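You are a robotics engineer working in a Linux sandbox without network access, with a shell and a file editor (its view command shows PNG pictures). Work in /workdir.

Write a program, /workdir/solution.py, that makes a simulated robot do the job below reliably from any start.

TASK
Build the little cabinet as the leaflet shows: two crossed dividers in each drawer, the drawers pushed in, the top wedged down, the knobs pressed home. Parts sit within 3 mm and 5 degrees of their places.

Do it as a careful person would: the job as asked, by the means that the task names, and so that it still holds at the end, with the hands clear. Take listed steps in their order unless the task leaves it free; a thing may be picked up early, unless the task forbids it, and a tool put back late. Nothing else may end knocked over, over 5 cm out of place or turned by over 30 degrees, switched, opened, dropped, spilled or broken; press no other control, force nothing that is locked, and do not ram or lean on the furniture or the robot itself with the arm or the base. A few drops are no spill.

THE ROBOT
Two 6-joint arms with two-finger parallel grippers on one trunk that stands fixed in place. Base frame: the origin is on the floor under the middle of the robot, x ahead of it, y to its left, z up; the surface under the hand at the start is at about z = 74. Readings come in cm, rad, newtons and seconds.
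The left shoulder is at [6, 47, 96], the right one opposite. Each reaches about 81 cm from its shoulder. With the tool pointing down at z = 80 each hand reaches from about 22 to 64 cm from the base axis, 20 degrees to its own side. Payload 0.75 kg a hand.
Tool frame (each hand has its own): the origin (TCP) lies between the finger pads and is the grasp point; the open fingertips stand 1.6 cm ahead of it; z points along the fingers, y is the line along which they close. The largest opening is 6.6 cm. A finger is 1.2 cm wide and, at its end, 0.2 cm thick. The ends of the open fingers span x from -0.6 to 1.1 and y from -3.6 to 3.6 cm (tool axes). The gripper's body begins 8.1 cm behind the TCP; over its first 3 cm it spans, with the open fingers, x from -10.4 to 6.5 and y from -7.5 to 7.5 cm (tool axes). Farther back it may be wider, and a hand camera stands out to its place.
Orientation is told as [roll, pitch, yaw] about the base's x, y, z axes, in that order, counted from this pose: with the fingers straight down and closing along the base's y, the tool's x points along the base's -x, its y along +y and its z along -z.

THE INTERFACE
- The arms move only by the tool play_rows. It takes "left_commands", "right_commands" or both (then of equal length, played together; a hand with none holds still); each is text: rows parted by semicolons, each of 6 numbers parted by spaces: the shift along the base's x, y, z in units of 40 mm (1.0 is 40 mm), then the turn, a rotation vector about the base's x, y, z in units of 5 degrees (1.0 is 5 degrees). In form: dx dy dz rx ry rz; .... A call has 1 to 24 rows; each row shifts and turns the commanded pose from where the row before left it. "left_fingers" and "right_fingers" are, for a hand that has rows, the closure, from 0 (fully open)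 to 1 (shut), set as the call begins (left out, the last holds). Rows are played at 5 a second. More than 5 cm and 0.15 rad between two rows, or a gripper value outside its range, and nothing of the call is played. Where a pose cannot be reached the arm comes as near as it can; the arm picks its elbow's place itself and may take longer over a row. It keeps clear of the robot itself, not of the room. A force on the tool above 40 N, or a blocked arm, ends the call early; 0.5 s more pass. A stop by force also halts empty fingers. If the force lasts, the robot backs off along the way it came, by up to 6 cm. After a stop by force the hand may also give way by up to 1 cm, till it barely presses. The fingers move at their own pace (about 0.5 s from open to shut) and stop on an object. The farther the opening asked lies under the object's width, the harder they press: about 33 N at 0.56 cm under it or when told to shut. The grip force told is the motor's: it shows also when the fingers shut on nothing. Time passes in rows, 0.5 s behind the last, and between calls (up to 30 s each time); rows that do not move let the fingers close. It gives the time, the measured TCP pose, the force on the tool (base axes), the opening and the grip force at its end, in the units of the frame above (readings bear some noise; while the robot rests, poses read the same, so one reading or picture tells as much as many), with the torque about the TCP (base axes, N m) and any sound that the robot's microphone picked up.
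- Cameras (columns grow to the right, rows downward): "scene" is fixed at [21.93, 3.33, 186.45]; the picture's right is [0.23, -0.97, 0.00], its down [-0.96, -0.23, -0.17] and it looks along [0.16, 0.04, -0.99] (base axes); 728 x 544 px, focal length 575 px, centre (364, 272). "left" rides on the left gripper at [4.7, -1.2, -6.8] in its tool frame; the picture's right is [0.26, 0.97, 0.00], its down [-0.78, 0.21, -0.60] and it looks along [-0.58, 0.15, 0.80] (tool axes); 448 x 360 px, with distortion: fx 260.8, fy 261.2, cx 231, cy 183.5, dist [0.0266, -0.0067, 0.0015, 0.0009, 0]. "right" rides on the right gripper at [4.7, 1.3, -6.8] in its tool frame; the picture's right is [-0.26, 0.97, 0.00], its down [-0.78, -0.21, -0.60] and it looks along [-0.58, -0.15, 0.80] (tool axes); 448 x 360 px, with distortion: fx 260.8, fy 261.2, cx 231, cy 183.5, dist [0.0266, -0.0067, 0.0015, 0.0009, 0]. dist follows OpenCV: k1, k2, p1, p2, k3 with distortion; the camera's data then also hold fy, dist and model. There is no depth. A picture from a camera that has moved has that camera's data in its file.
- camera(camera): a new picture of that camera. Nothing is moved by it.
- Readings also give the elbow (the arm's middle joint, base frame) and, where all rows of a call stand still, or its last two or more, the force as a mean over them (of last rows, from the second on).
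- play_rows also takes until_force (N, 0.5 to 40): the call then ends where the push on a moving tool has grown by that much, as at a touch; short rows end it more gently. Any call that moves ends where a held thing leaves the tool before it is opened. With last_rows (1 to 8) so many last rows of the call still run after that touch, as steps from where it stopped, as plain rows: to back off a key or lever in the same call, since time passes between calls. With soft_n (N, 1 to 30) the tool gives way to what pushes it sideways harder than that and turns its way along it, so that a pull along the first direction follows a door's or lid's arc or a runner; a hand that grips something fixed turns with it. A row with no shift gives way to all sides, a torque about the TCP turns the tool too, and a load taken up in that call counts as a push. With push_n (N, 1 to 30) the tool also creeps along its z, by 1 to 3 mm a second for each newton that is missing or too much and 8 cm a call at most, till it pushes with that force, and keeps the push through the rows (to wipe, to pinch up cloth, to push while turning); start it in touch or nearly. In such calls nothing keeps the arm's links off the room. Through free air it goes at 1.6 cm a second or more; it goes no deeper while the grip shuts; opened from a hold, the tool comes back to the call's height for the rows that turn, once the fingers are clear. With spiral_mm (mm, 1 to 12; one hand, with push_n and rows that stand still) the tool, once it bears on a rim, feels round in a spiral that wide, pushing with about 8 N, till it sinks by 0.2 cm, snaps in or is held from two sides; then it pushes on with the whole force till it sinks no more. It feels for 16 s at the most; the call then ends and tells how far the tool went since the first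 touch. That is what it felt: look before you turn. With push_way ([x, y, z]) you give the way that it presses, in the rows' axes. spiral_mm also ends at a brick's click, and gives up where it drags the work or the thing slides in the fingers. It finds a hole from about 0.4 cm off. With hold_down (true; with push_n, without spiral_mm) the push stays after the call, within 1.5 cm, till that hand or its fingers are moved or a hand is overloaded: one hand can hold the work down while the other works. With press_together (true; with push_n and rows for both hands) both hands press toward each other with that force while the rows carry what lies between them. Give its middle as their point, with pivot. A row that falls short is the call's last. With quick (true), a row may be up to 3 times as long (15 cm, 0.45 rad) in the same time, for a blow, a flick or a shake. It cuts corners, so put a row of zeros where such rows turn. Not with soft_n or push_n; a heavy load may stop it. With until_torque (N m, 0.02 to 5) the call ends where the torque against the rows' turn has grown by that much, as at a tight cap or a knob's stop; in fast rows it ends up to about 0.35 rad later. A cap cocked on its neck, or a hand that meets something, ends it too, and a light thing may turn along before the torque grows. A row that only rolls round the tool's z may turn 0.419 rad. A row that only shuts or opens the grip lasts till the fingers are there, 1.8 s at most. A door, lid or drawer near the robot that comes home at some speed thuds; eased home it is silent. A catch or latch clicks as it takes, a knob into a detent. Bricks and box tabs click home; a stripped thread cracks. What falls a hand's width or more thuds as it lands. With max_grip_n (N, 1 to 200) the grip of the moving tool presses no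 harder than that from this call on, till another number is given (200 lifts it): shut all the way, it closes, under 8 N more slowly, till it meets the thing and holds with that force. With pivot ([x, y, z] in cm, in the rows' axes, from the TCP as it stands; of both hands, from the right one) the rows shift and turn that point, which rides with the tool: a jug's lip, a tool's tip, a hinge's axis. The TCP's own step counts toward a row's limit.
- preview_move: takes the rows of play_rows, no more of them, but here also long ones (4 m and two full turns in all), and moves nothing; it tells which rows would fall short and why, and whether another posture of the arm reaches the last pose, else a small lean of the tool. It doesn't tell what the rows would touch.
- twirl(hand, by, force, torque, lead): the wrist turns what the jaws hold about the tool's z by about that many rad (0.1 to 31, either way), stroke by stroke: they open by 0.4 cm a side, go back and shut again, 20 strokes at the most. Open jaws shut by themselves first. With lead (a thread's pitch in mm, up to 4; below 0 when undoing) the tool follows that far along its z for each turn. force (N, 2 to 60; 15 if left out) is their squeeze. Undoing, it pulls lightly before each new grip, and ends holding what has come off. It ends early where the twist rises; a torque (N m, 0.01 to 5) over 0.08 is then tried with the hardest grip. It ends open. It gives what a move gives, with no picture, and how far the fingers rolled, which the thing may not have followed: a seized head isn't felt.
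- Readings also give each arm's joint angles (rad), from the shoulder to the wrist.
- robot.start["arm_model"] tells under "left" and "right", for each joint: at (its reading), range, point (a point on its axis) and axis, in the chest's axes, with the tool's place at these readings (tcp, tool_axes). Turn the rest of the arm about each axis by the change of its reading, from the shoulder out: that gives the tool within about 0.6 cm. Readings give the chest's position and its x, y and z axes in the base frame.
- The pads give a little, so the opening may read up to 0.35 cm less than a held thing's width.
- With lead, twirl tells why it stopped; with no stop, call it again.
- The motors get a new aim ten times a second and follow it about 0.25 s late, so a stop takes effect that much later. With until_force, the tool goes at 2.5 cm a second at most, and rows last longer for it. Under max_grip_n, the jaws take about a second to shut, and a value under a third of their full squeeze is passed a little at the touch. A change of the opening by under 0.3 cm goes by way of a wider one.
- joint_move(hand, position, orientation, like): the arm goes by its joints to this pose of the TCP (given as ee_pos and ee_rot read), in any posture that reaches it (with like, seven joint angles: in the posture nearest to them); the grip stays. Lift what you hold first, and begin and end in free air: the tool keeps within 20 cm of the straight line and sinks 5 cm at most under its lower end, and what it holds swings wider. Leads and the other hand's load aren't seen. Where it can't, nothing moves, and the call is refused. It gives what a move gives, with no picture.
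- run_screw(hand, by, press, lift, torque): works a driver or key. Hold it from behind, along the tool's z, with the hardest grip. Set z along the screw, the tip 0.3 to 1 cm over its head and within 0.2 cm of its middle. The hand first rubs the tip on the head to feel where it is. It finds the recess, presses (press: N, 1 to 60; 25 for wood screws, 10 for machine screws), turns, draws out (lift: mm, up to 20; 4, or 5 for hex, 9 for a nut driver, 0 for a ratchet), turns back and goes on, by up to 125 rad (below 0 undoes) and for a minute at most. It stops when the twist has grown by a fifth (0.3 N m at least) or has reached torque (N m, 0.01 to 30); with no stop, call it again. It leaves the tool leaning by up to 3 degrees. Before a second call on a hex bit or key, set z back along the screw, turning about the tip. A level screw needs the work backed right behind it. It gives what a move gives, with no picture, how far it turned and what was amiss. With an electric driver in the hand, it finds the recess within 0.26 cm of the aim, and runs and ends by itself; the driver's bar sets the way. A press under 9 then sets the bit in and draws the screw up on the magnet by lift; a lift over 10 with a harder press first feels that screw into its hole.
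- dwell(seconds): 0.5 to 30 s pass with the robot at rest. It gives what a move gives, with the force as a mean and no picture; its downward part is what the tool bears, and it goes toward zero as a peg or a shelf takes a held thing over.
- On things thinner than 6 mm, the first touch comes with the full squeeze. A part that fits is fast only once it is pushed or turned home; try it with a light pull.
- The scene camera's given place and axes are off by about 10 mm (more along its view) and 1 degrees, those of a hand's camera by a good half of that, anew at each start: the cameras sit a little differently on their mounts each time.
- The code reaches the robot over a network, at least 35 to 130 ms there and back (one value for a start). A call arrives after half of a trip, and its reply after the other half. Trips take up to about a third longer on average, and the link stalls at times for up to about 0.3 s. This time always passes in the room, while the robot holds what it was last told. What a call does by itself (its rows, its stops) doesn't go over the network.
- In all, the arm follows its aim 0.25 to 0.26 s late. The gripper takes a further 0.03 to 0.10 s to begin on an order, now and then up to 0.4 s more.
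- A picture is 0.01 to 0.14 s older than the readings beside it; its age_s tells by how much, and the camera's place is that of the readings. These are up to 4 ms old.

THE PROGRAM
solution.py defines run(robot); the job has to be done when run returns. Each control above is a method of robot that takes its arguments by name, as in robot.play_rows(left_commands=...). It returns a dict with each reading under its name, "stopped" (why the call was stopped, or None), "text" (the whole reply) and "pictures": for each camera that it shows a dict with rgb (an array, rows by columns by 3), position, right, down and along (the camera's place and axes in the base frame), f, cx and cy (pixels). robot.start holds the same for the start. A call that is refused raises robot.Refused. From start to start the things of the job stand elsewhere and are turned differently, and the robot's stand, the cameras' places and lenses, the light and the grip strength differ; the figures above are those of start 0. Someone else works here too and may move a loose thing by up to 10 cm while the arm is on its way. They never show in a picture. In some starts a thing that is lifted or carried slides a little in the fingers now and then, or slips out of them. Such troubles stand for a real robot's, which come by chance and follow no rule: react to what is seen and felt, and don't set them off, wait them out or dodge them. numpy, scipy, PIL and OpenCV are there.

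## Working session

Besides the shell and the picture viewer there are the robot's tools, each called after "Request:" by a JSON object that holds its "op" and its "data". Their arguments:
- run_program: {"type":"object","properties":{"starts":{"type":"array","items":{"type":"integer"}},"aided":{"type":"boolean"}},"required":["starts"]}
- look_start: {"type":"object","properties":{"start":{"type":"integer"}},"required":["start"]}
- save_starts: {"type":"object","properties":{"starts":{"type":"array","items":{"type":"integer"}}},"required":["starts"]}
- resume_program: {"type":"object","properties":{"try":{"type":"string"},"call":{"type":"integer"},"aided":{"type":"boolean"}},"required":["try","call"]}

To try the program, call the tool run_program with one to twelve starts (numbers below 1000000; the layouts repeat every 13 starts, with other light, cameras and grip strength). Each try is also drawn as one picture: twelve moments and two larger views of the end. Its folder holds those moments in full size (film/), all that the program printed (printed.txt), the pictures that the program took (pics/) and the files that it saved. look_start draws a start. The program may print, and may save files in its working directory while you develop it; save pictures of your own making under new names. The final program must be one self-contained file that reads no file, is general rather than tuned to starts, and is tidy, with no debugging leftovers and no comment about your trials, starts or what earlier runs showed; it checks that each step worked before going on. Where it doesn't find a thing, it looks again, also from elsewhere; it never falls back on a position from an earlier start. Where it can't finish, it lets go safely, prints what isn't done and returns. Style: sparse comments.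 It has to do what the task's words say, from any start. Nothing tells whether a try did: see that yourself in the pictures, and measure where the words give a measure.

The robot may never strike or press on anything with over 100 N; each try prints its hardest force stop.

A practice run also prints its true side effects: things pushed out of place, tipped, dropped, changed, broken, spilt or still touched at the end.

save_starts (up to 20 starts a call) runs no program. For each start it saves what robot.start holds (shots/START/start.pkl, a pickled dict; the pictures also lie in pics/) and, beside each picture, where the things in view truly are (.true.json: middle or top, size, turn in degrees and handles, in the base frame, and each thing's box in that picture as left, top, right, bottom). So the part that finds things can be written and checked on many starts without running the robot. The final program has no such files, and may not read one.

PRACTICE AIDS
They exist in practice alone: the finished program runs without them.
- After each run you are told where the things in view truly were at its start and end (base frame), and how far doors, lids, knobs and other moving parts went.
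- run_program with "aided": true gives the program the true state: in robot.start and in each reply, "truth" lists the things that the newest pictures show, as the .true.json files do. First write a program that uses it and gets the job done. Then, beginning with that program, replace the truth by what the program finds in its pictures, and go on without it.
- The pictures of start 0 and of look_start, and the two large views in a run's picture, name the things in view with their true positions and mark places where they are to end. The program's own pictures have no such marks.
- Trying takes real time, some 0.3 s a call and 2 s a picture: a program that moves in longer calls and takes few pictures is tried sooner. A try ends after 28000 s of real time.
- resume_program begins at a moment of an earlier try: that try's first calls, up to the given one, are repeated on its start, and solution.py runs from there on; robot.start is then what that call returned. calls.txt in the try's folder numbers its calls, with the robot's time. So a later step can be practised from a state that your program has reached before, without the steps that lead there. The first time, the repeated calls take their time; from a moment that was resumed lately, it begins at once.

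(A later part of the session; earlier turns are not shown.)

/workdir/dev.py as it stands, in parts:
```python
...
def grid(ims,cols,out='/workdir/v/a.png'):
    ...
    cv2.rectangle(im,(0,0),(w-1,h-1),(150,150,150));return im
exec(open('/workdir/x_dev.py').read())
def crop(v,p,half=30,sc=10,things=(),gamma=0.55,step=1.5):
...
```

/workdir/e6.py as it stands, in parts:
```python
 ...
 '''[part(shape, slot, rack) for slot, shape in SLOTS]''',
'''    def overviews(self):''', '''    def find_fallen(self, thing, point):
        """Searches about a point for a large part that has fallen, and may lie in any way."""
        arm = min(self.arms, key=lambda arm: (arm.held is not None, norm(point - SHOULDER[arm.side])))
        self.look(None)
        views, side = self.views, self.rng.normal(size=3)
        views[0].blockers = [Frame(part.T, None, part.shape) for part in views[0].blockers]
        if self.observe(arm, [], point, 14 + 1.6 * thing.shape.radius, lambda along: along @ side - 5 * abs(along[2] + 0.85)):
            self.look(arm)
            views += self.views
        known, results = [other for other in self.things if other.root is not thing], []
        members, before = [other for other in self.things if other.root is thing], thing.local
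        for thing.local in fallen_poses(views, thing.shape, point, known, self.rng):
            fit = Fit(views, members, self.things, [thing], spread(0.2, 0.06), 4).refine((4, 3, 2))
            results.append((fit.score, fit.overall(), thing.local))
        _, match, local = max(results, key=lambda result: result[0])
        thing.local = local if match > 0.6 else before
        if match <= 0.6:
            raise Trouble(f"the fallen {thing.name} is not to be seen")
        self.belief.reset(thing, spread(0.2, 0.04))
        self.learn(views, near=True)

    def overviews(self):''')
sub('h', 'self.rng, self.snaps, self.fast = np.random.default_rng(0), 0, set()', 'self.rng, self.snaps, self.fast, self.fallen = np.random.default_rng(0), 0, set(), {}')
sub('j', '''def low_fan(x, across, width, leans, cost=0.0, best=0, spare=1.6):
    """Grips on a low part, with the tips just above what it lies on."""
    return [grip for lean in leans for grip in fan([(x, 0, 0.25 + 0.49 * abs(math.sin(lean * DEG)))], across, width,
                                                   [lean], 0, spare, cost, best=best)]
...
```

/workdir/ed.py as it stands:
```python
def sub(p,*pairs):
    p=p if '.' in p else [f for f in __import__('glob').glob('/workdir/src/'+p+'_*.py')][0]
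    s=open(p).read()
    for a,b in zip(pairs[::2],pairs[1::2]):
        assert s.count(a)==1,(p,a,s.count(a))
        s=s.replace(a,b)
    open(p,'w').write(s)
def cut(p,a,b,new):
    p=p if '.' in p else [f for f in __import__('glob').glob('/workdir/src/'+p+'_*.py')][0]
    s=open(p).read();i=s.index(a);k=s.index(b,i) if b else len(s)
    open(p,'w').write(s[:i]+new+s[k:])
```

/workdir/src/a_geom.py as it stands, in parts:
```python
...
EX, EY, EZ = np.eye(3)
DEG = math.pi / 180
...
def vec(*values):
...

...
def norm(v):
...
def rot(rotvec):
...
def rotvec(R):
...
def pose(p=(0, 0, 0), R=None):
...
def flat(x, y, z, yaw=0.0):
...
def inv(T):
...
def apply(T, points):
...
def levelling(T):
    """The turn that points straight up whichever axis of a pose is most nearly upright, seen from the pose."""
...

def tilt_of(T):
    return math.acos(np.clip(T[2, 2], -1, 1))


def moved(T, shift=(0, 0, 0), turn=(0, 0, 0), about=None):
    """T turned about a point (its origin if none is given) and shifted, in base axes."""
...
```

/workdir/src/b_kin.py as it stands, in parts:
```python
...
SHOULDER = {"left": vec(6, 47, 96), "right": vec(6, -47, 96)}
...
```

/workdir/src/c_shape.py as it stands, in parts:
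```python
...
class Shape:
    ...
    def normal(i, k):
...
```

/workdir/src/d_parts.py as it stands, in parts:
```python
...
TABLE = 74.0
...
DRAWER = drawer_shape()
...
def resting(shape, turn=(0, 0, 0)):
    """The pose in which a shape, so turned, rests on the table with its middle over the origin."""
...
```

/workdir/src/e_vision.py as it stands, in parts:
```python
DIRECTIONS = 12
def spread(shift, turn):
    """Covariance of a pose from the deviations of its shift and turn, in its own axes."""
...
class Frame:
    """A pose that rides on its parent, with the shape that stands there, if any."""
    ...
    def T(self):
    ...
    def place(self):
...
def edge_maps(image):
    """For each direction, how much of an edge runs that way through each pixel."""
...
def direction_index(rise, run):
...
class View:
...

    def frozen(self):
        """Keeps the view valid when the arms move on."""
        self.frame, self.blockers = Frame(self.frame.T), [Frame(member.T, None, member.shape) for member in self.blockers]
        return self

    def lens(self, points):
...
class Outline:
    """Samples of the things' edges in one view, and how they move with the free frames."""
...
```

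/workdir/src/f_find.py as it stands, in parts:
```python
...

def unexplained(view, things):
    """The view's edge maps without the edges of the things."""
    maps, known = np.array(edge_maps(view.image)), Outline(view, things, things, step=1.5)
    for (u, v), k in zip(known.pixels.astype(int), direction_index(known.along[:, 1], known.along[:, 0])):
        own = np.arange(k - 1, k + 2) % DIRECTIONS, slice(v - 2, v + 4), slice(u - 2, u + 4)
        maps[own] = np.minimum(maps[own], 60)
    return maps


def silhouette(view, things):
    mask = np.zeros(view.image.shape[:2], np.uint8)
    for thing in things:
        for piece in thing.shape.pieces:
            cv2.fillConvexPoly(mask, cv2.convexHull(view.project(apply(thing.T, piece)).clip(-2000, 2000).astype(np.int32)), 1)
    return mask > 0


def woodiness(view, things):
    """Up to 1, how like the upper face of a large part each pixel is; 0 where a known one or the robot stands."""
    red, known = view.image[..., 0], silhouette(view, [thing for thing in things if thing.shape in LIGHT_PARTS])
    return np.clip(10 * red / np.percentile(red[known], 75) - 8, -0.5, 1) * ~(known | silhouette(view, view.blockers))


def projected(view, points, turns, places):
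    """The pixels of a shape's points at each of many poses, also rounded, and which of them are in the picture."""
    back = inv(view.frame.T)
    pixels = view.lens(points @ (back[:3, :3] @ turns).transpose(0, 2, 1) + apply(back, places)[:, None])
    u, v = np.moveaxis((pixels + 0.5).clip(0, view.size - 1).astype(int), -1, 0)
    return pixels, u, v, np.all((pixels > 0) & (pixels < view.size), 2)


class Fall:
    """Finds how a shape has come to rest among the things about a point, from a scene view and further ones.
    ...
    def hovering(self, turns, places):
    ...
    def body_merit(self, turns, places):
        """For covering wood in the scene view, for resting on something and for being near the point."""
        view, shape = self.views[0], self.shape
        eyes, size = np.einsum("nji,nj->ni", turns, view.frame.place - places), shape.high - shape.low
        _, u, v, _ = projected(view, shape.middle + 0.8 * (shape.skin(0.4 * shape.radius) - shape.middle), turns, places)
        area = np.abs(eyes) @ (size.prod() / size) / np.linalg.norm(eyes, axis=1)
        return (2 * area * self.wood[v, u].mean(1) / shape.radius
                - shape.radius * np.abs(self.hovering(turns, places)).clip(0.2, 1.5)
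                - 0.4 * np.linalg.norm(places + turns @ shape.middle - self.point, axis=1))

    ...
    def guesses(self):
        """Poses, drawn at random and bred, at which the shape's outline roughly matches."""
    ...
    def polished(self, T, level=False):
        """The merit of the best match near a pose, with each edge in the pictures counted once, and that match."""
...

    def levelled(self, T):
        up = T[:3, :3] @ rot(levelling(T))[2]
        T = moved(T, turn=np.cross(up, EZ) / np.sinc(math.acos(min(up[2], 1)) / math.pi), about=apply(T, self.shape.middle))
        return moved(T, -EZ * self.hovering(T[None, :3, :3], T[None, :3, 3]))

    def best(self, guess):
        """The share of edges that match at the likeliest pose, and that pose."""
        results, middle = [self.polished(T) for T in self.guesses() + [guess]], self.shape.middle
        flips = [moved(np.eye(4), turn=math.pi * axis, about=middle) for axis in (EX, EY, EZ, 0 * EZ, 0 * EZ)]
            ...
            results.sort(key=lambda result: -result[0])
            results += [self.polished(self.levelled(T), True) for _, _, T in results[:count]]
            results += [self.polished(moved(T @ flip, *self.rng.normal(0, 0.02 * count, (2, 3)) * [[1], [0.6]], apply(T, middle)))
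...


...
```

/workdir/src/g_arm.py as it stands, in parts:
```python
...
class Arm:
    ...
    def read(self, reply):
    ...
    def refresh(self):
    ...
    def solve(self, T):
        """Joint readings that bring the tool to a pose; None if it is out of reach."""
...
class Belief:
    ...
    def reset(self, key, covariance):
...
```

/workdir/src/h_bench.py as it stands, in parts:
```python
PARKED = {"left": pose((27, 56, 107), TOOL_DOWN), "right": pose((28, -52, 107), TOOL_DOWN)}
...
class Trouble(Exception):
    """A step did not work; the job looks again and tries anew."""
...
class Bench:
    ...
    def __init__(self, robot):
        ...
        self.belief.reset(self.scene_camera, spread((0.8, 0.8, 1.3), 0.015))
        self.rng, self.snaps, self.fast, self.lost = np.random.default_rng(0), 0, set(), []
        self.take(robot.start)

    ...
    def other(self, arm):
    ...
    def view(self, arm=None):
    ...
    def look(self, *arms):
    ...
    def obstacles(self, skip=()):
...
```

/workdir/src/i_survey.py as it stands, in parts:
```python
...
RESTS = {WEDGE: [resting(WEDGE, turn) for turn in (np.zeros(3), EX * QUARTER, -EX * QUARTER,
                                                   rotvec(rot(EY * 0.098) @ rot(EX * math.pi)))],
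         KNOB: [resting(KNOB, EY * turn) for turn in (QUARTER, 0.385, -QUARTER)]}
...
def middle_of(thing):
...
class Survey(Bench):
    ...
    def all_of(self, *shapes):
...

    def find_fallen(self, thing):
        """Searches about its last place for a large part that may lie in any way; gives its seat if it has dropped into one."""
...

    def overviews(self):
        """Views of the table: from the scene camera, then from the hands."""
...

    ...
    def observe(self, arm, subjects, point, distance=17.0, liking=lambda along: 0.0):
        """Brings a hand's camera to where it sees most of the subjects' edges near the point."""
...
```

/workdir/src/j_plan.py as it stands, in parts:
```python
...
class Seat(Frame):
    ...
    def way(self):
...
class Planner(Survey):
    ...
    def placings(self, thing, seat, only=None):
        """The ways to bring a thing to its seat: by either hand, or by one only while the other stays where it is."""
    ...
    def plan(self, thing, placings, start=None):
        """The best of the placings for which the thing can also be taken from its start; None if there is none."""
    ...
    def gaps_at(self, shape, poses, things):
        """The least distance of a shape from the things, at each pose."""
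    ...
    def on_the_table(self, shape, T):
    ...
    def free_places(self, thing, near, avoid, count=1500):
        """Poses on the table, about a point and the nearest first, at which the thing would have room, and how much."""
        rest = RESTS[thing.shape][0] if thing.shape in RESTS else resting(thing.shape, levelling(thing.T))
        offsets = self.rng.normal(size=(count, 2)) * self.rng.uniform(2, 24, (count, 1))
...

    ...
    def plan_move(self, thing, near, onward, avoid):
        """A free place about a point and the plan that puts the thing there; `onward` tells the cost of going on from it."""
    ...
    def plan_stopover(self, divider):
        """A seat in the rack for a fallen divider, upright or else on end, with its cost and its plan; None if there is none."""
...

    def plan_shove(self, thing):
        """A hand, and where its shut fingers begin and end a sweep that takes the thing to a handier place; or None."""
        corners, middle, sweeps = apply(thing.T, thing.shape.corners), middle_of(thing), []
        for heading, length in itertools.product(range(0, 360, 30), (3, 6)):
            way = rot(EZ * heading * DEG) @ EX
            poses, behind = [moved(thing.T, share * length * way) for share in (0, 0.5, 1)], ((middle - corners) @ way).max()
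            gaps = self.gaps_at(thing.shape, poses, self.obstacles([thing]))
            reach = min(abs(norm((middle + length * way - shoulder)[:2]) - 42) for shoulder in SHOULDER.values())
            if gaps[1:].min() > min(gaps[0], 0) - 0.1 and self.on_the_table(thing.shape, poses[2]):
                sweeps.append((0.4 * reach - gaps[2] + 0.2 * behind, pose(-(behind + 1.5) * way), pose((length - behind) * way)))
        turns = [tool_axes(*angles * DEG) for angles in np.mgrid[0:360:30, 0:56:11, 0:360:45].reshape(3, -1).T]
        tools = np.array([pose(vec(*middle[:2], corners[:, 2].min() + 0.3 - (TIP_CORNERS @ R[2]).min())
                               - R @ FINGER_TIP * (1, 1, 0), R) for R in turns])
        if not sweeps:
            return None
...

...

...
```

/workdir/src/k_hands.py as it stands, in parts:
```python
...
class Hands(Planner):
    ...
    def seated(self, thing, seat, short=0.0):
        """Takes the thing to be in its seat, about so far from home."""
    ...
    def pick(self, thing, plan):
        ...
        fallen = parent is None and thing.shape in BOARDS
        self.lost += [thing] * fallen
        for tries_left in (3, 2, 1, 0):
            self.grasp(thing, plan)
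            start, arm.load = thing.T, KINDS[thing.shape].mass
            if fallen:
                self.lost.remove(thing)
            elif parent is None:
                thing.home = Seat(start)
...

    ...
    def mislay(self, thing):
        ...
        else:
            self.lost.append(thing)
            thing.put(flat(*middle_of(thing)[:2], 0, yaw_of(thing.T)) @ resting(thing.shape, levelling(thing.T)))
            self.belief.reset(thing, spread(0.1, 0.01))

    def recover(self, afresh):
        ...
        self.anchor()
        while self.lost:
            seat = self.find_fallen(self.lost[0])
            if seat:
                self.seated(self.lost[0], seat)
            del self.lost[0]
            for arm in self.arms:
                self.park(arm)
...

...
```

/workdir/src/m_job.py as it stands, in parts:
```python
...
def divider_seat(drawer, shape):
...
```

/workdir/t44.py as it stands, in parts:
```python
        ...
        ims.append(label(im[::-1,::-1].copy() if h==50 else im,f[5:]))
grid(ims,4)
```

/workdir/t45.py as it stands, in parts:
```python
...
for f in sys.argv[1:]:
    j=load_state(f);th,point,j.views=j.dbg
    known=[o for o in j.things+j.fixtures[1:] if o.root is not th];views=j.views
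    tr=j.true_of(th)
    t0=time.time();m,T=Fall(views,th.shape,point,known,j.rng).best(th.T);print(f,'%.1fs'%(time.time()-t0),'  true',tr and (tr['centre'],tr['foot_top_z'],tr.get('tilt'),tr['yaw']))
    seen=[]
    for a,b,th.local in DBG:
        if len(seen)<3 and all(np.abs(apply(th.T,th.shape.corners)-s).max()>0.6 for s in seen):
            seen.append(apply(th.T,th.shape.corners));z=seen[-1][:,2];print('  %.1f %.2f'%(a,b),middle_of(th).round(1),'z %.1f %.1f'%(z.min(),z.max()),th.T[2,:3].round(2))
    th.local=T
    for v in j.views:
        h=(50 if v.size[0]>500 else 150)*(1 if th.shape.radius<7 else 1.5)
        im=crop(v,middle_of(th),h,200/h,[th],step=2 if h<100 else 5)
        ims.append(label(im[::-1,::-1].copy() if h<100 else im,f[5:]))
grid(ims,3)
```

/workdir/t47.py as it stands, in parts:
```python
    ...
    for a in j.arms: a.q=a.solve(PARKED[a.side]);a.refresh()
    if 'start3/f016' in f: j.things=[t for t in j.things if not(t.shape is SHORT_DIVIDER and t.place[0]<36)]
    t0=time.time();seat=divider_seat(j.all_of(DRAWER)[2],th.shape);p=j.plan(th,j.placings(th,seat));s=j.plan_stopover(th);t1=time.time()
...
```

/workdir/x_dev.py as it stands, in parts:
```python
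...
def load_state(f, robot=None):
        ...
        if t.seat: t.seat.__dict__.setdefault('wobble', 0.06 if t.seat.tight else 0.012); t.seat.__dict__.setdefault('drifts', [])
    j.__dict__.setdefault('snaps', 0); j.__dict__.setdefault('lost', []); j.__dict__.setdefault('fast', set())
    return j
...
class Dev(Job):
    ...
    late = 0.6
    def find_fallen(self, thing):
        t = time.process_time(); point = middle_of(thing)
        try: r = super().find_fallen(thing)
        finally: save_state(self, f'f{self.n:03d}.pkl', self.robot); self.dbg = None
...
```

```bash
cd /workdir; for s in 2 3 4 7; do echo "--- $s"; grep 'FALLEN\|DROP\|HANDY\|SHOVE\|RECOVER\|GRASP' runs/040_start$s/log.txt | cut -c1-175 | head -24; ls runs/040_start$s/f*.pkl | tr '\n' ' '; done; python3 t45.py runs/040_start3/$(cd runs/040_start3; ls f*.pkl | sed -n 3p) runs/040_start4/$(cd runs/040_start4; ls f*.pkl | sed -n 2p) runs/040_start2/$(cd runs/040_start2; ls f*.pkl | sed -n 3p)
```

```text
--- 2
   67 c29   GRASP long divider left cost 0.77 lean 0 short 0.0 tip [ 0.  -1.5  1.4] z [ 0.  0. -1.] x [-0.  1.  0.]
   77 c35   FORCED DROP long divider 6 14
   82 c38   RECOVER False forced drop [0.0, 6.62]
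  114 c45   FOUND FALLEN  long divider [43.35 38.06 76.91] up [ 0.84  0.32 -0.44] from [38.79 32.74 75.5 ] 35s TRUE-bel mm [-2 -3 -2]* z [74.0, 79.4]/[74.1 79.7] tilt 116
  137 c47   GRASP long divider left cost 0.78 lean 0 short 0.0 tip [ 0.  -1.5  1.4] z [ 0.  0. -1.] x [-0.  1.  0.]
  179 c77   GRASP short divider left cost 0.78 lean 0 short 0.0 tip [ 0.  -1.8  1.4] z [ 0.  0. -1.] x [-0.  1.  0.]
  202 c88   GRASP short divider left cost 0.78 lean 2 short 0.0 tip [ 0.  -1.8  1.4] z [ 0.  0. -1.] x [-0.  1.  0.]
  218 c98   FORCED DROP short divider 0 16
  222 c100  RECOVER False forced drop [0.0, 6.62]
  249 c106  FOUND FALLEN  short divider [44.7  43.65 75.92] up [-1. -0. -0.] from [43.04 44.46 75.5 ] 37s TRUE-bel mm [ 0 -4  3]* z [75.6, 76.2]/[75.6 76.2] tilt 90
  275 c108  GRASP short divider left cost 0.75 lean 0 short 0.0 tip [ 0.  -1.8  1.4] z [ 0.  0. -1.] x [-0.  1.  0.]
  315 c137  HANDY long divider [43.36 38.15 76.74] [ 0.84  0.3  -0.45]
  315 c137  GRASP long divider left cost 1.86 lean 61 short 0.0 tip [0.   4.46 2.  ] z [ 0.   -0.87  0.5 ] x [-0.    0.5   0.87]
  324 c141  RECOVER False the long divider has been moved [2.15, 6.62]
  344 c147  FOUND FALLEN in seat long divider [43.51 39.21 75.48] up [ 0.54  0.34 -0.77] from [43.51 39.21 75.49] 1s TRUE-bel mm [12 -6  1]* z [75.6, 76.2]/[72.2 78.8] tilt 90
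  349 c149  GRASP long divider left cost 0.83 lean 0 short 0.0 tip [0.  1.5 1.4] z [ 0.  0. -1.] x [ 0. -1.  0.]
  359 c155  FORCED DROP long divider 17 37
  366 c158  RECOVER True forced drop [0.02, 6.62]
  394 c165  RECOVER False the fallen long divider is not to be seen [6.58, 6.62]
  442 c172  FOUND FALLEN  long divider [ 77.64  40.14 105.69] up [0.19 0.   0.98] from [ 66.95  36.09 105.4 ] 38s 
  474 c175  HANDY long divider [ 77.72  40.15 105.75] [ 0.18 -0.    0.98]
  474 c175  HANDY done False
  474 c175  SHOVE long divider [ 77.72  40.15 105.75]
  474 c175  RECOVER True no grip brings the long divider to its place [6.58, 6.62]
runs/040_start2/f018.pkl runs/040_start2/f037.pkl runs/040_start2/f054.pkl runs/040_start2/f060.pkl runs/040_start2/f063.pkl --- 3
   67 c30   GRASP long divider left cost 0.74 lean 0 short 0.0 tip [ 0.  -1.5  1.4] z [ 0.  0. -1.] x [-0.  1.  0.]
   78 c38   FORCED DROP long divider 2 12
   82 c41   RECOVER False forced drop [0.0, 6.6]
  112 c48   FOUND FALLEN  long divider [37.94 38.39 77.12] up [-0.  0.  1.] from [36.33 36.21 75.5 ] 36s TRUE-bel mm [ 5 -6  0]* z [75.6, 78.6]/[75.6 78.6] tilt 0
  141 c51   GRASP long divider left cost 0.68 lean 0 short 0.0 tip [ 0.  -1.5  1.4] z [ 0.  0. -1.] x [-0.  1.  0.]
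  178 c84   GRASP short divider left cost 0.72 lean 0 short 0.0 tip [ 0.  -1.8  1.4] z [ 0.  0. -1.] x [-0.  1.  0.]
  187 c90   FORCED DROP short divider 1 23
  190 c93   RECOVER False forced drop [0.01, 6.6]
  225 c101  FOUND FALLEN  short divider [36.68 38.4  75.89] up [1. 0. 0.] from [32.67 38.52 75.5 ] 33s TRUE-bel mm [ 0 -6 -5]* z [75.6, 76.2]/[75.6 76.2] tilt 90
  248 c103  GRASP short divider left cost 0.74 lean 0 short 0.0 tip [ 0.  -1.8  1.4] z [ 0.  0. -1.] x [-0.  1.  0.]
  284 c131  GRASP long divider left cost 0.74 lean 0 short 0.0 tip [0.  1.5 1.4] z [ 0.  0. -1.] x [-0.  1.  0.]
  296 c139  FORCED DROP long divider 2 10
  300 c142  RECOVER False forced drop [0.0, 6.6]
  333 c150  RECOVER True the fallen long divider is not to be seen [6.55, 6.6]
  383 c157  RECOVER False the fallen long divider is not to be seen [6.55, 6.6]
  440 c165  RECOVER True the fallen long divider is not to be seen [6.55, 6.6]
  501 c173  RECOVER False the fallen long divider is not to be seen [6.55, 6.6]
  566 c182  RECOVER True the fallen long divider is not to be seen [6.55, 6.6]
  626 c191  RECOVER False the fallen long divider is not to be seen [6.55, 6.6]
runs/040_start3/f018.pkl runs/040_start3/f034.pkl runs/040_start3/f049.pkl runs/040_start3/f052.pkl runs/040_start3/f055.pkl runs/040_start3/f058.pkl runs/040_start3/f061.pkl runs/040_start3/f064.pkl runs/040_start3/f067.pkl --- 4
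   62 c29   GRASP long divider left cost 0.79 lean 0 short 0.0 tip [ 0.  -1.5  1.4] z [ 0.  0. -1.] x [-0.  1.  0.]
   74 c36   FORCED DROP long divider 0 13
   77 c38   RECOVER False forced drop [0.03, 6.6]
   87 c43   FOUND FALLEN in seat long divider [45.1  44.25 75.49] up [0. 0. 1.] from [45.16 44.24 75.5 ] 1s 
   94 c46   GRASP long divider left cost 0.82 lean 0 short 0.0 tip [ 0.  -1.5  1.4] z [ 0.  0. -1.] x [-0.  1.  0.]
  135 c74   GRASP short divider left cost 0.77 lean 0 short 0.0 tip [ 0.  -1.8  1.4] z [ 0.  0. -1.] x [-0.  1.  0.]
  143 c80   FORCED DROP short divider 7 24
  148 c83   RECOVER False forced drop [0.01, 6.6]
  189 c93   RECOVER True the fallen short divider is not to be seen [6.58, 6.6]
  243 c101  RECOVER False the fallen short divider is not to be seen [6.58, 6.6]
  296 c109  RECOVER True the fallen short divider is not to be seen [6.58, 6.6]
  350 c116  RECOVER False the fallen short divider is not to be seen [6.58, 6.6]
  403 c123  RECOVER True the fallen short divider is not to be seen [6.58, 6.6]
  453 c129  RECOVER False the fallen short divider is not to be seen [6.58, 6.6]
runs/040_start4/f017.pkl runs/040_start4/f032.pkl runs/040_start4/f035.pkl runs/040_start4/f038.pkl runs/040_start4/f041.pkl runs/040_start4/f044.pkl runs/040_start4/f047.pkl runs/040_start4/f050.pkl --- 7
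   66 c30   GRASP long divider left cost 0.74 lean 0 short 0.0 tip [ 0.  -1.5  1.4] z [ 0.  0. -1.] x [-0.  1.  0.]
   76 c36   FORCED DROP long divider 4 11
   80 c39   RECOVER False forced drop [0.0, 6.59]
  108 c46   FOUND FALLEN  long divider [30.33 37.45 74.34] up [-1.  0. -0.] from [38.7  30.23 75.5 ] 33s TRUE-bel mm [  0  10 -11]* z [74.0, 74.6]/[74.  74.6] tilt 90
  131 c48   GRASP long divider left cost 0.74 lean 0 short 0.0 tip [0.  1.5 1.4] z [ 0.  0. -1.] x [-0.  1.  0.]
  170 c81   GRASP short divider left cost 0.73 lean 0 short 0.0 tip [0.  1.8 1.4] z [ 0.  0. -1.] x [-0.  1.  0.]
  179 c87   FORCED DROP short divider 12 24
  185 c90   RECOVER False forced drop [0.03, 6.59]
  222 c99   FOUND FALLEN  short divider [42.21 30.5  75.66] up [ 0.9 -0.2  0.4] from [40.14 27.96 75.5 ] 33s TRUE-bel mm [ -5 -13   4]* z [74.0, 77.2]/[74.  77.3] tilt 66
  246 c101  HANDY short divider [42.21 30.48 75.65] [ 0.9 -0.2  0.4]
  246 c101  HANDY done False
  246 c101  SHOVE short divider [42.21 30.48 75.65]
  246 c101  RECOVER True no grip brings the short divider to its place [6.58, 6.59]
  246 c102  HANDY short divider [42.21 30.48 75.66] [ 0.9  -0.19  0.4 ]
  246 c102  HANDY done False
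  246 c102  SHOVE short divider [42.21 30.48 75.66]
  246 c102  RECOVER False no grip brings the short divider to its place [6.58, 6.59]
  246 c103  HANDY short divider [42.21 30.48 75.66] [ 0.9  -0.19  0.4 ]
  246 c103  HANDY done False
  246 c103  SHOVE short divider [42.21 30.48 75.66]
  246 c103  RECOVER True no grip brings the short divider to its place [6.58, 6.59]
  246 c104  HANDY short divider [42.22 30.48 75.66] [ 0.9  -0.19  0.4 ]
  246 c104  HANDY done False
  246 c104  SHOVE short divider [42.22 30.48 75.66]
runs/040_start7/f018.pkl runs/040_start7/f034.pkl runs/040_start3/f049.pkl 23.1s   true None
  65.0 0.87 [50.5 38.4 75.9] z 75.6 76.2 [ 1. -0.  0.]
  64.6 0.87 [50.5 38.4 75.9] z 75.6 76.2 [-1. -0.  0.]
  60.3 0.80 [50.5 38.4 76.2] z 75.5 76.9 [ 0.98 -0.02 -0.22]
runs/040_start4/f032.pkl 23.9s   true None
  12.9 0.51 [ 71.5  43.2 107.9] z 104.0 111.8 [ 0.05 -1.   -0.02]
  12.8 0.48 [ 71.5  43.2 107.8] z 104.0 111.7 [ 0.  1. -0.]
  7.6 0.48 [ 71.5  43.2 108. ] z 104.2 111.9 [0.05 1.   0.02]
runs/040_start2/f054.pkl 15.4s   true ([42.8, 38.1, 75.9], [75.6, 76.2], 90, -57.0)
  44.6 0.37 [42.9 38.8 74.7] z 72.7 76.7 [-0.56 -0.11 -0.82]
  44.4 0.43 [42.9 38.7 74.9] z 73.1 76.8 [ 0.65  0.09 -0.76]
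  43.4 0.56 [42.8 38.5 75.2] z 73.8 76.6 [ 0.59 -0.01 -0.8 ]
```

View /workdir/v/a.png

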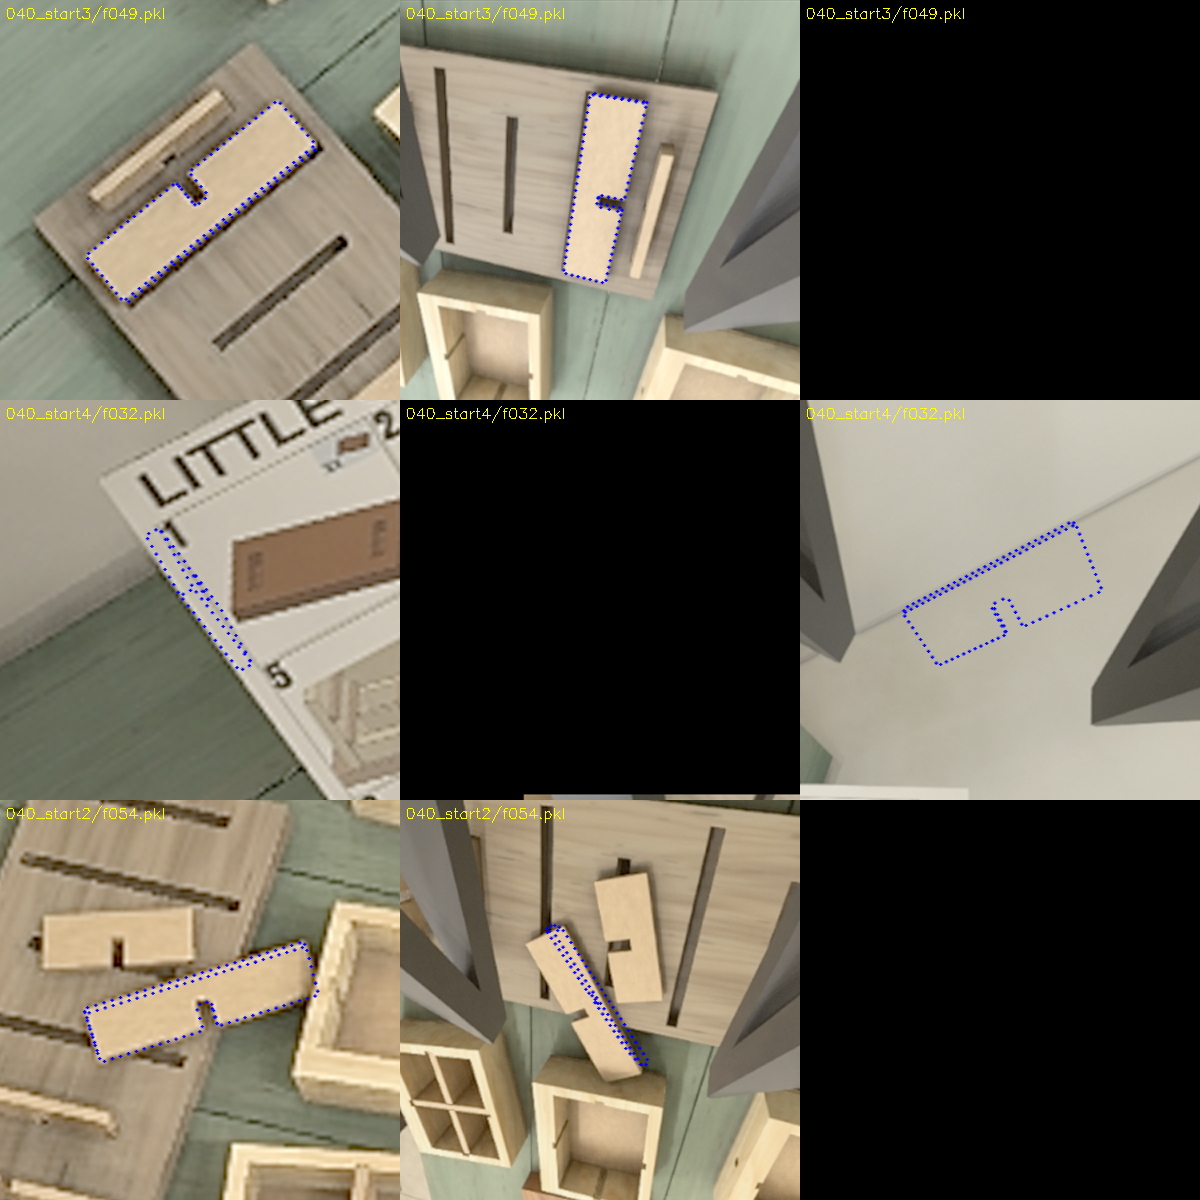

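```bash
cd /workdir; cat > e.py <<'E'
from ed import *
sub('e','''    def frozen(self):
        """Keeps the view valid when the arms move on."""
        self.frame, self.blockers = Frame(self.frame.T), [Frame(member.T, None, member.shape) for member in self.blockers]
''','''    def frozen(self, fixtures):
        """Keeps the view valid when the arms move on, and lets the fixtures block it too."""
        self.frame = Frame(self.frame.T)
        self.blockers = [Frame(member.T, None, member.shape) for member in self.blockers + fixtures]
''')
cut('f','def unexplained(','def woodiness','''def silhouette(view, things):
    mask, back = np.zeros(view.image.shape[:2], np.uint8), inv(view.frame.T)
    for piece in (apply(back @ thing.T, piece) for thing in things for piece in thing.shape.pieces):
        ahead = piece[:, 2] > 1
        cuts = [a + (b - a) * (1 - a[2]) / (b[2] - a[2]) for a in piece[ahead] for b in piece[~ahead]]
        if ahead.any():
            pixels = view.lens(np.array([*piece[ahead], *cuts]))
            cv2.fillConvexPoly(mask, cv2.convexHull(pixels.clip(-9000, 9000).astype(np.int32)), 1)
    return mask > 0


def unexplained(view, things):
    """The view's edge maps, with the edges of the things and of what blocks the view played down."""
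    maps, known = np.array(edge_maps(view.image)), Outline(view, things, things, step=1.5)
    maps[:, cv2.dilate(silhouette(view, view.blockers).astype(np.uint8), np.ones((7, 7))) > 0] = 50
    for (u, v), k in zip(known.pixels.astype(int), direction_index(known.along[:, 1], known.along[:, 0])):
        own = np.arange(k - 1, k + 2) % DIRECTIONS, slice(v - 2, v + 4), slice(u - 2, u + 4)
        maps[own] = np.minimum(maps[own], 80)
    return maps


''')
sub('f',"    def best(self, guess):","    def best(self, hints):","results, middle = [self.polished(T) for T in self.guesses() + [guess]], self.shape.middle",
"results = [self.polished(T) for T in self.guesses()] + [self.polished(T, True) for T in hints]\n        middle = self.shape.middle",
"- shape.radius * np.abs(self.hovering(turns, places)).clip(0.2, 1.5)","- 1.5 * shape.radius * np.abs(self.hovering(turns, places)).clip(0.2, 2)")
cut('i','    def find_fallen(','    def overviews(','''    def find_fallen(self, thing, point):
        """Searches about a point for a large part that may lie in any way."""
        known, seats = [other for other in self.things if other.root is not thing], list(filter(None, (thing.home, thing.seat)))
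        arm = min(self.arms, key=lambda arm: (arm.held is not None, norm(point - SHOULDER[arm.side])))
        side, thinnest = self.rng.normal(size=3), (thing.shape.high - thing.shape.low).argmin()
        self.things.remove(thing)
        try:
            self.look(None)
            views, aim = [self.views[0].frozen(self.fixtures[1:])], Frame(thing.T, None, thing.shape)
            for subjects, distance, liking in (([], 14, lambda along: along @ side - 5 * abs(along[2] + 0.85)),
                                               ([aim], 9, lambda along: 2 * abs(along @ aim.T[:3, thinnest]) - along @ side / 2)):
                if self.observe(arm, subjects, middle_of(aim), distance + 1.6 * thing.shape.radius, liking):
                    self.look(arm)
                    views.append(self.views[0].frozen(self.fixtures[1:]))
                self.dbg = (thing, point, views)
                match, aim.local = Fall(views, thing.shape, point, known, self.rng).best([aim.T] + [seat.T for seat in seats])
        finally:
            self.things.append(thing)
        if match < 0.6:
            raise Trouble(f"the fallen {thing.name} is not to be seen")
        thing.local = aim.T
        self.belief.reset(thing, spread(0.2, 0.04))
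        return next((seat for seat in seats if seat.parent and np.abs(
            np.sort(apply(inv(seat.T) @ thing.T, thing.shape.corners), 0) - np.sort(thing.shape.corners, 0)).max() < 0.5), None)

''')
sub('t45.py',"j=load_state(f);th,point,j.views=j.dbg\n","j=load_state(f);th,point,j.views=j.dbg\n    for v in j.views: v.frozen(j.fixtures[1:])\n    j.views=j.views[:int(os.environ.get('NV',3))];point=vec(*point[:2],75.5)\n","j.things+j.fixtures[1:] if","j.things if",".best(th.T)",".best([s.T for s in (th.home,th.seat) if s])",
"for v in j.views:\n        h","for v in (j.views*2)[:2]:\n        h","grid(ims,3)","grid(ims,4)","if len(seen)<3","if len(seen)<2")
E
python3 e.py; export NV=2; (python3 t45.py runs/040_start2/f0{18,37,54,60}.pkl runs/040_start3/f0{18,34}.pkl > v/o1.txt; cp v/a.png v/b.png) & sleep 20; python3 t45.py runs/040_start3/f049.pkl runs/040_start4/f0{17,32,35}.pkl runs/040_start7/f0{18,34}.pkl > v/o2.txt; wait; cat v/o1.txt v/o2.txt
```

```text
runs/040_start2/f018.pkl 15.6s   true ([43.7, 37.9, 76.7], [74.0, 79.4], 116, -73.0)
  53.3 0.83 [43.4 38.1 76.7] z 74.0 79.4 [ 0.88  0.32 -0.34]
  52.6 0.87 [43.4 38.1 76.7] z 74.0 79.3 [-0.88 -0.32 -0.35]
runs/040_start2/f037.pkl 14.6s   true ([45.1, 43.4, 75.9], [75.6, 76.2], 90, -73.0)
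  43.5 0.74 [44.7 43.7 75.9] z 75.6 76.2 [-1. -0.  0.]
  35.3 0.66 [44.7 43.7 75.9] z 75.6 76.2 [-1.  0. -0.]
runs/040_start2/f054.pkl 15.8s   true ([42.8, 38.1, 75.9], [75.6, 76.2], 90, -57.0)
  91.6 0.72 [42.5 38.3 75.9] z 75.6 76.2 [-1.  0.  0.]
  91.6 0.72 [42.5 38.3 75.9] z 75.6 76.2 [ 1. -0.  0.]
runs/040_start2/f060.pkl 17.3s   true None
  80.4 0.92 [34.  39.  77.1] z 75.6 78.6 [ 0. -0.  1.]
  80.1 0.73 [42.4 38.3 76.1] z 75.5 76.6 [-1.    0.02 -0.08]
runs/040_start3/f018.pkl 19.3s   true ([37.4, 39.0, 77.1], [75.6, 78.6], 0, -90.0)
  74.3 0.89 [37.9 38.4 77.1] z 75.6 78.6 [-0. -0.  1.]
  73.8 0.88 [37.9 38.4 77.1] z 75.6 78.6 [0. 0. 1.]
runs/040_start3/f034.pkl 15.1s   true ([36.2, 39.0, 75.9], [75.6, 76.2], 90, -90.0)
  49.6 0.87 [36.7 38.4 75.8] z 75.5 76.2 [-1.   -0.01  0.02]
  49.0 0.75 [36.7 38.4 75.9] z 75.6 76.2 [1. 0. 0.]
runs/040_start3/f049.pkl 15.3s   true None
  68.2 0.87 [50.5 38.4 75.9] z 75.6 76.2 [ 1. -0.  0.]
  67.7 0.87 [50.5 38.4 75.9] z 75.6 76.2 [-1. -0.  0.]
runs/040_start4/f017.pkl 15.8s   true None
  27.8 0.86 [48.9 44.1 76.1] z 74.6 77.6 [0. 0. 1.]
  27.8 0.86 [48.9 44.1 76.1] z 74.6 77.6 [-0. -0.  1.]
runs/040_start4/f032.pkl 16.2s   true None
  46.5 0.68 [51.3 43.4 75.9] z 75.6 76.2 [ 1.   -0.    0.01]
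  46.0 0.71 [51.3 43.4 75.9] z 75.6 76.2 [-1.  0. -0.]
runs/040_start4/f035.pkl 16.4s   true None
  17.4 0.87 [51.3 43.4 76.1] z 75.8 76.5 [1.   0.   0.05]
  16.9 0.85 [51.3 43.4 75.9] z 75.6 76.2 [-1. -0.  0.]
runs/040_start7/f018.pkl 14.4s   true ([29.2, 38.4, 74.3], [74.0, 74.6], 90, -88.0)
  72.3 0.72 [30.3 37.4 74.3] z 74.0 74.6 [-1.  0. -0.]
  71.9 0.71 [30.3 37.5 74.3] z 74.0 74.6 [ 1.  0. -0.]
runs/040_start7/f034.pkl 15.4s   true ([41.2, 31.6, 75.6], [74.0, 77.2], 66, -23.0)
  53.2 0.89 [42.2 30.5 75.6] z 74.0 77.2 [ 0.9  -0.19  0.4 ]
  51.9 0.90 [42.2 30.5 75.6] z 74.0 77.2 [-0.9   0.19  0.4 ]
```

```bash
cd /workdir; cat > e.py <<'E'
from ed import *
cut('i','    def find_fallen(','    def overviews(','''    def find_fallen(self, thing, point):
        """Searches about a point for a large part that may lie in any way; gives the seat that it has dropped into, if any."""
        known, seats = [other for other in self.things if other.root is not thing], list(filter(None, (thing.home, thing.seat)))
        arm = min(self.arms, key=lambda arm: (arm.held is not None, norm(point - SHOULDER[arm.side])))
        side, thinnest = self.rng.normal(size=3), (thing.shape.high - thing.shape.low).argmin()
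        self.look(None)
        views = [self.views[0].frozen(self.fixtures[1:])]
        for subjects, distance, liking in (([], 14, lambda along: along @ side - 5 * abs(along[2] + 0.85)),
                                           ([thing], 9, lambda along: 2 * abs(along @ thing.T[:3, thinnest]) - along @ side / 2)):
            if self.observe(arm, subjects, middle_of(thing) if subjects else point, distance + 1.6 * thing.shape.radius, liking):
                self.look(arm)
                views.append(self.views[0].frozen(self.fixtures[1:]))
            self.dbg = (thing, point, views)
            match, thing.local = Fall(views, thing.shape, point, known, self.rng).best([thing.T] + [seat.T for seat in seats])
            self.belief.reset(thing, spread(0.2, 0.04))
        if match < 0.6:
            raise Trouble(f"the fallen {thing.name} is not to be seen")
        corners = thing.shape.corners
        return next((seat for seat in seats if seat.parent and np.allclose(
            np.sort(apply(inv(seat.T) @ thing.T, corners), 0), np.sort(corners, 0), atol=0.5)), None)

''')
sub('h',"np.random.default_rng(0), 0, set(), []","np.random.default_rng(0), 0, set(), {}")
sub('k',"        self.lost += [thing] * fallen\n","        if fallen:\n            self.lost[thing] = middle_of(thing)\n","self.lost.remove(thing)","del self.lost[thing]",
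"            self.lost.append(thing)\n","            self.lost[thing] = vec(*middle_of(thing)[:2], TABLE + 1.5)\n",
"""        while self.lost:
            seat = self.find_fallen(self.lost[0])
            if seat:
                self.seated(self.lost[0], seat)
            del self.lost[0]
""","""        for thing, point in list(self.lost.items()):
            seat = self.find_fallen(thing, point)
            if seat:
                self.seated(thing, seat)
            del self.lost[thing]
""")
cut('j','    def plan_shove(','        turns = [tool_axes','''    def plan_shove(self, thing):
        """A hand, and where its shut fingers begin and end a sweep that takes the thing to a handier place; or None."""
        corners, middle, sweeps = apply(thing.T, thing.shape.corners), middle_of(thing), []
        lowered = flat(*middle[:2], 0) @ resting(thing.shape, rotvec(levelled(thing.T)[:3, :3]))
        for heading, length in itertools.product(range(0, 360, 20), (3, 6, 10)):
            way = rot(EZ * heading * DEG) @ EX
            poses = [moved(thing.T, share * length * way) for share in np.linspace(0, 1, 5)] + [moved(lowered, length * way)]
            gaps, behind = self.gaps_at(thing.shape, poses, self.obstacles([thing])), ((middle - corners) @ way).max()
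            reach = min(abs(norm((middle + length * way - shoulder)[:2]) - 42) for shoulder in SHOULDER.values())
            grazing = max(0, min(gaps[0], 0) - gaps[:-1].min())
            if grazing < 0.8 and self.on_the_table(thing.shape, poses[-1]):
                sweeps.append((0.3 * reach - gaps[-1] + 5 * grazing + 0.2 * behind + self.rng.uniform(0, 0.5),
                               pose(-(behind + 1.5) * way), pose((length - behind) * way)))
''')
sub('j',"rest = RESTS[thing.shape][0] if thing.shape in RESTS else resting(thing.shape, levelling(thing.T))","rest = RESTS[thing.shape][0] if thing.shape in RESTS else resting(thing.shape, levelling(thing.T))")
sub('a',"def tilt_of(T):",'''def levelled(T):
    """The pose turned as little as makes one of its axes upright."""
    up = T[:3, :3] @ rot(levelling(T))[2]
    return moved(T, turn=np.cross(up, EZ) / np.sinc(math.acos(min(up[2], 1)) / math.pi))


def tilt_of(T):''')
cut('f','    def levelled(self, T):','    def best(','''    def settled(self, T):
        level = levelled(T)
        level[:3, 3] += apply(T, self.shape.middle) - apply(level, self.shape.middle)
        return moved(level, -EZ * self.hovering(level[None, :3, :3], level[None, :3, 3]))

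''')
sub('f','self.levelled(T)','self.settled(T)')
sub('x_dev.py',"    def find_fallen(self, thing):\n        t = time.process_time(); point = middle_of(thing)\n        try: r = super().find_fallen(thing)","    def find_fallen(self, thing, point):\n        t = time.process_time()\n        try: r = super().find_fallen(thing, point)","setdefault('lost', [])","setdefault('lost', {})")
E
python3 e.py; cat > t47.py <<'E'
exec(open('/workdir/dev.py').read())
for f in sys.argv[1:]:
    j=load_state(f);th,point,views=j.dbg
    for a in j.arms: a.q=a.solve(PARKED[a.side]);a.refresh()
    t0=time.time();seat=divider_seat(j.all_of(DRAWER)[2],th.shape);p=j.plan(th,j.placings(th,seat));s=j.plan_stopover(th);t1=time.time()
    print(f,middle_of(th),th.T[2,:3],th.T[:3,1],'direct',p and p.cost,'stop',s and (s[0],s[1].own_way,s[2].grip.width,s[2].grip.T[:3,2]),'%.1fs'%(t1-t0))
    if not s:
        mv=j.plan_move(th,th.place[:2],lambda:(j.plan_stopover(th) or [math.inf])[0],());t2=time.time();sh=j.plan_shove(th)
        print('   move',mv and (mv[0].place,mv[1].cost),'%.1fs'%(t2-t1),'shove',sh and (sh[0].side,sh[1][:3,3],sh[2][:3,3]),'%.1fs'%(time.time()-t2))
E
python3 t47.py runs/040_start2/f0{18,37}.pkl runs/040_start3/f034.pkl runs/040_start7/f0{18,34}.pkl
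```

```text
runs/040_start2/f018.pkl [43.35 38.06 76.91] [ 0.84  0.32 -0.44] [-0.29  0.9   0.32] direct None stop None 0.2s
   move (array([46.09, 60.07, 74.3 ]), 3.496220913176633) 1.7s shove None 9.8s
runs/040_start2/f037.pkl [44.7  43.65 75.92] [-1. -0. -0.] [-0.3   0.95 -0.  ] direct None stop None 0.0s
   move None 0.6s shove ('left', array([40.43, 46.12, 77.34]), array([44.66, 44.58, 77.34])) 7.3s
runs/040_start3/f034.pkl [36.68 38.4  75.89] [1. 0. 0.] [-0.01 -1.    0.  ] direct None stop None 0.0s
   move (array([45.05, 51.57, 74.3 ]), 4.219234696045513) 1.7s shove ('left', array([33.3 , 41.43, 77.38]), array([42.11, 34.04, 77.38])) 6.5s
runs/040_start7/f018.pkl [30.33 37.45 74.34] [-1.  0. -0.] [-0.03  1.    0.  ] direct None stop None 0.0s
   move None 0.2s shove ('left', array([25.88, 41.37, 75.83]), array([29.33, 38.48, 75.83])) 4.7s
runs/040_start7/f034.pkl [42.21 30.5  75.66] [ 0.9 -0.2  0.4] [ 0.9 -0.4 -0.2] direct None stop None 0.3s
   move None 0.1s shove None 6.1s
```

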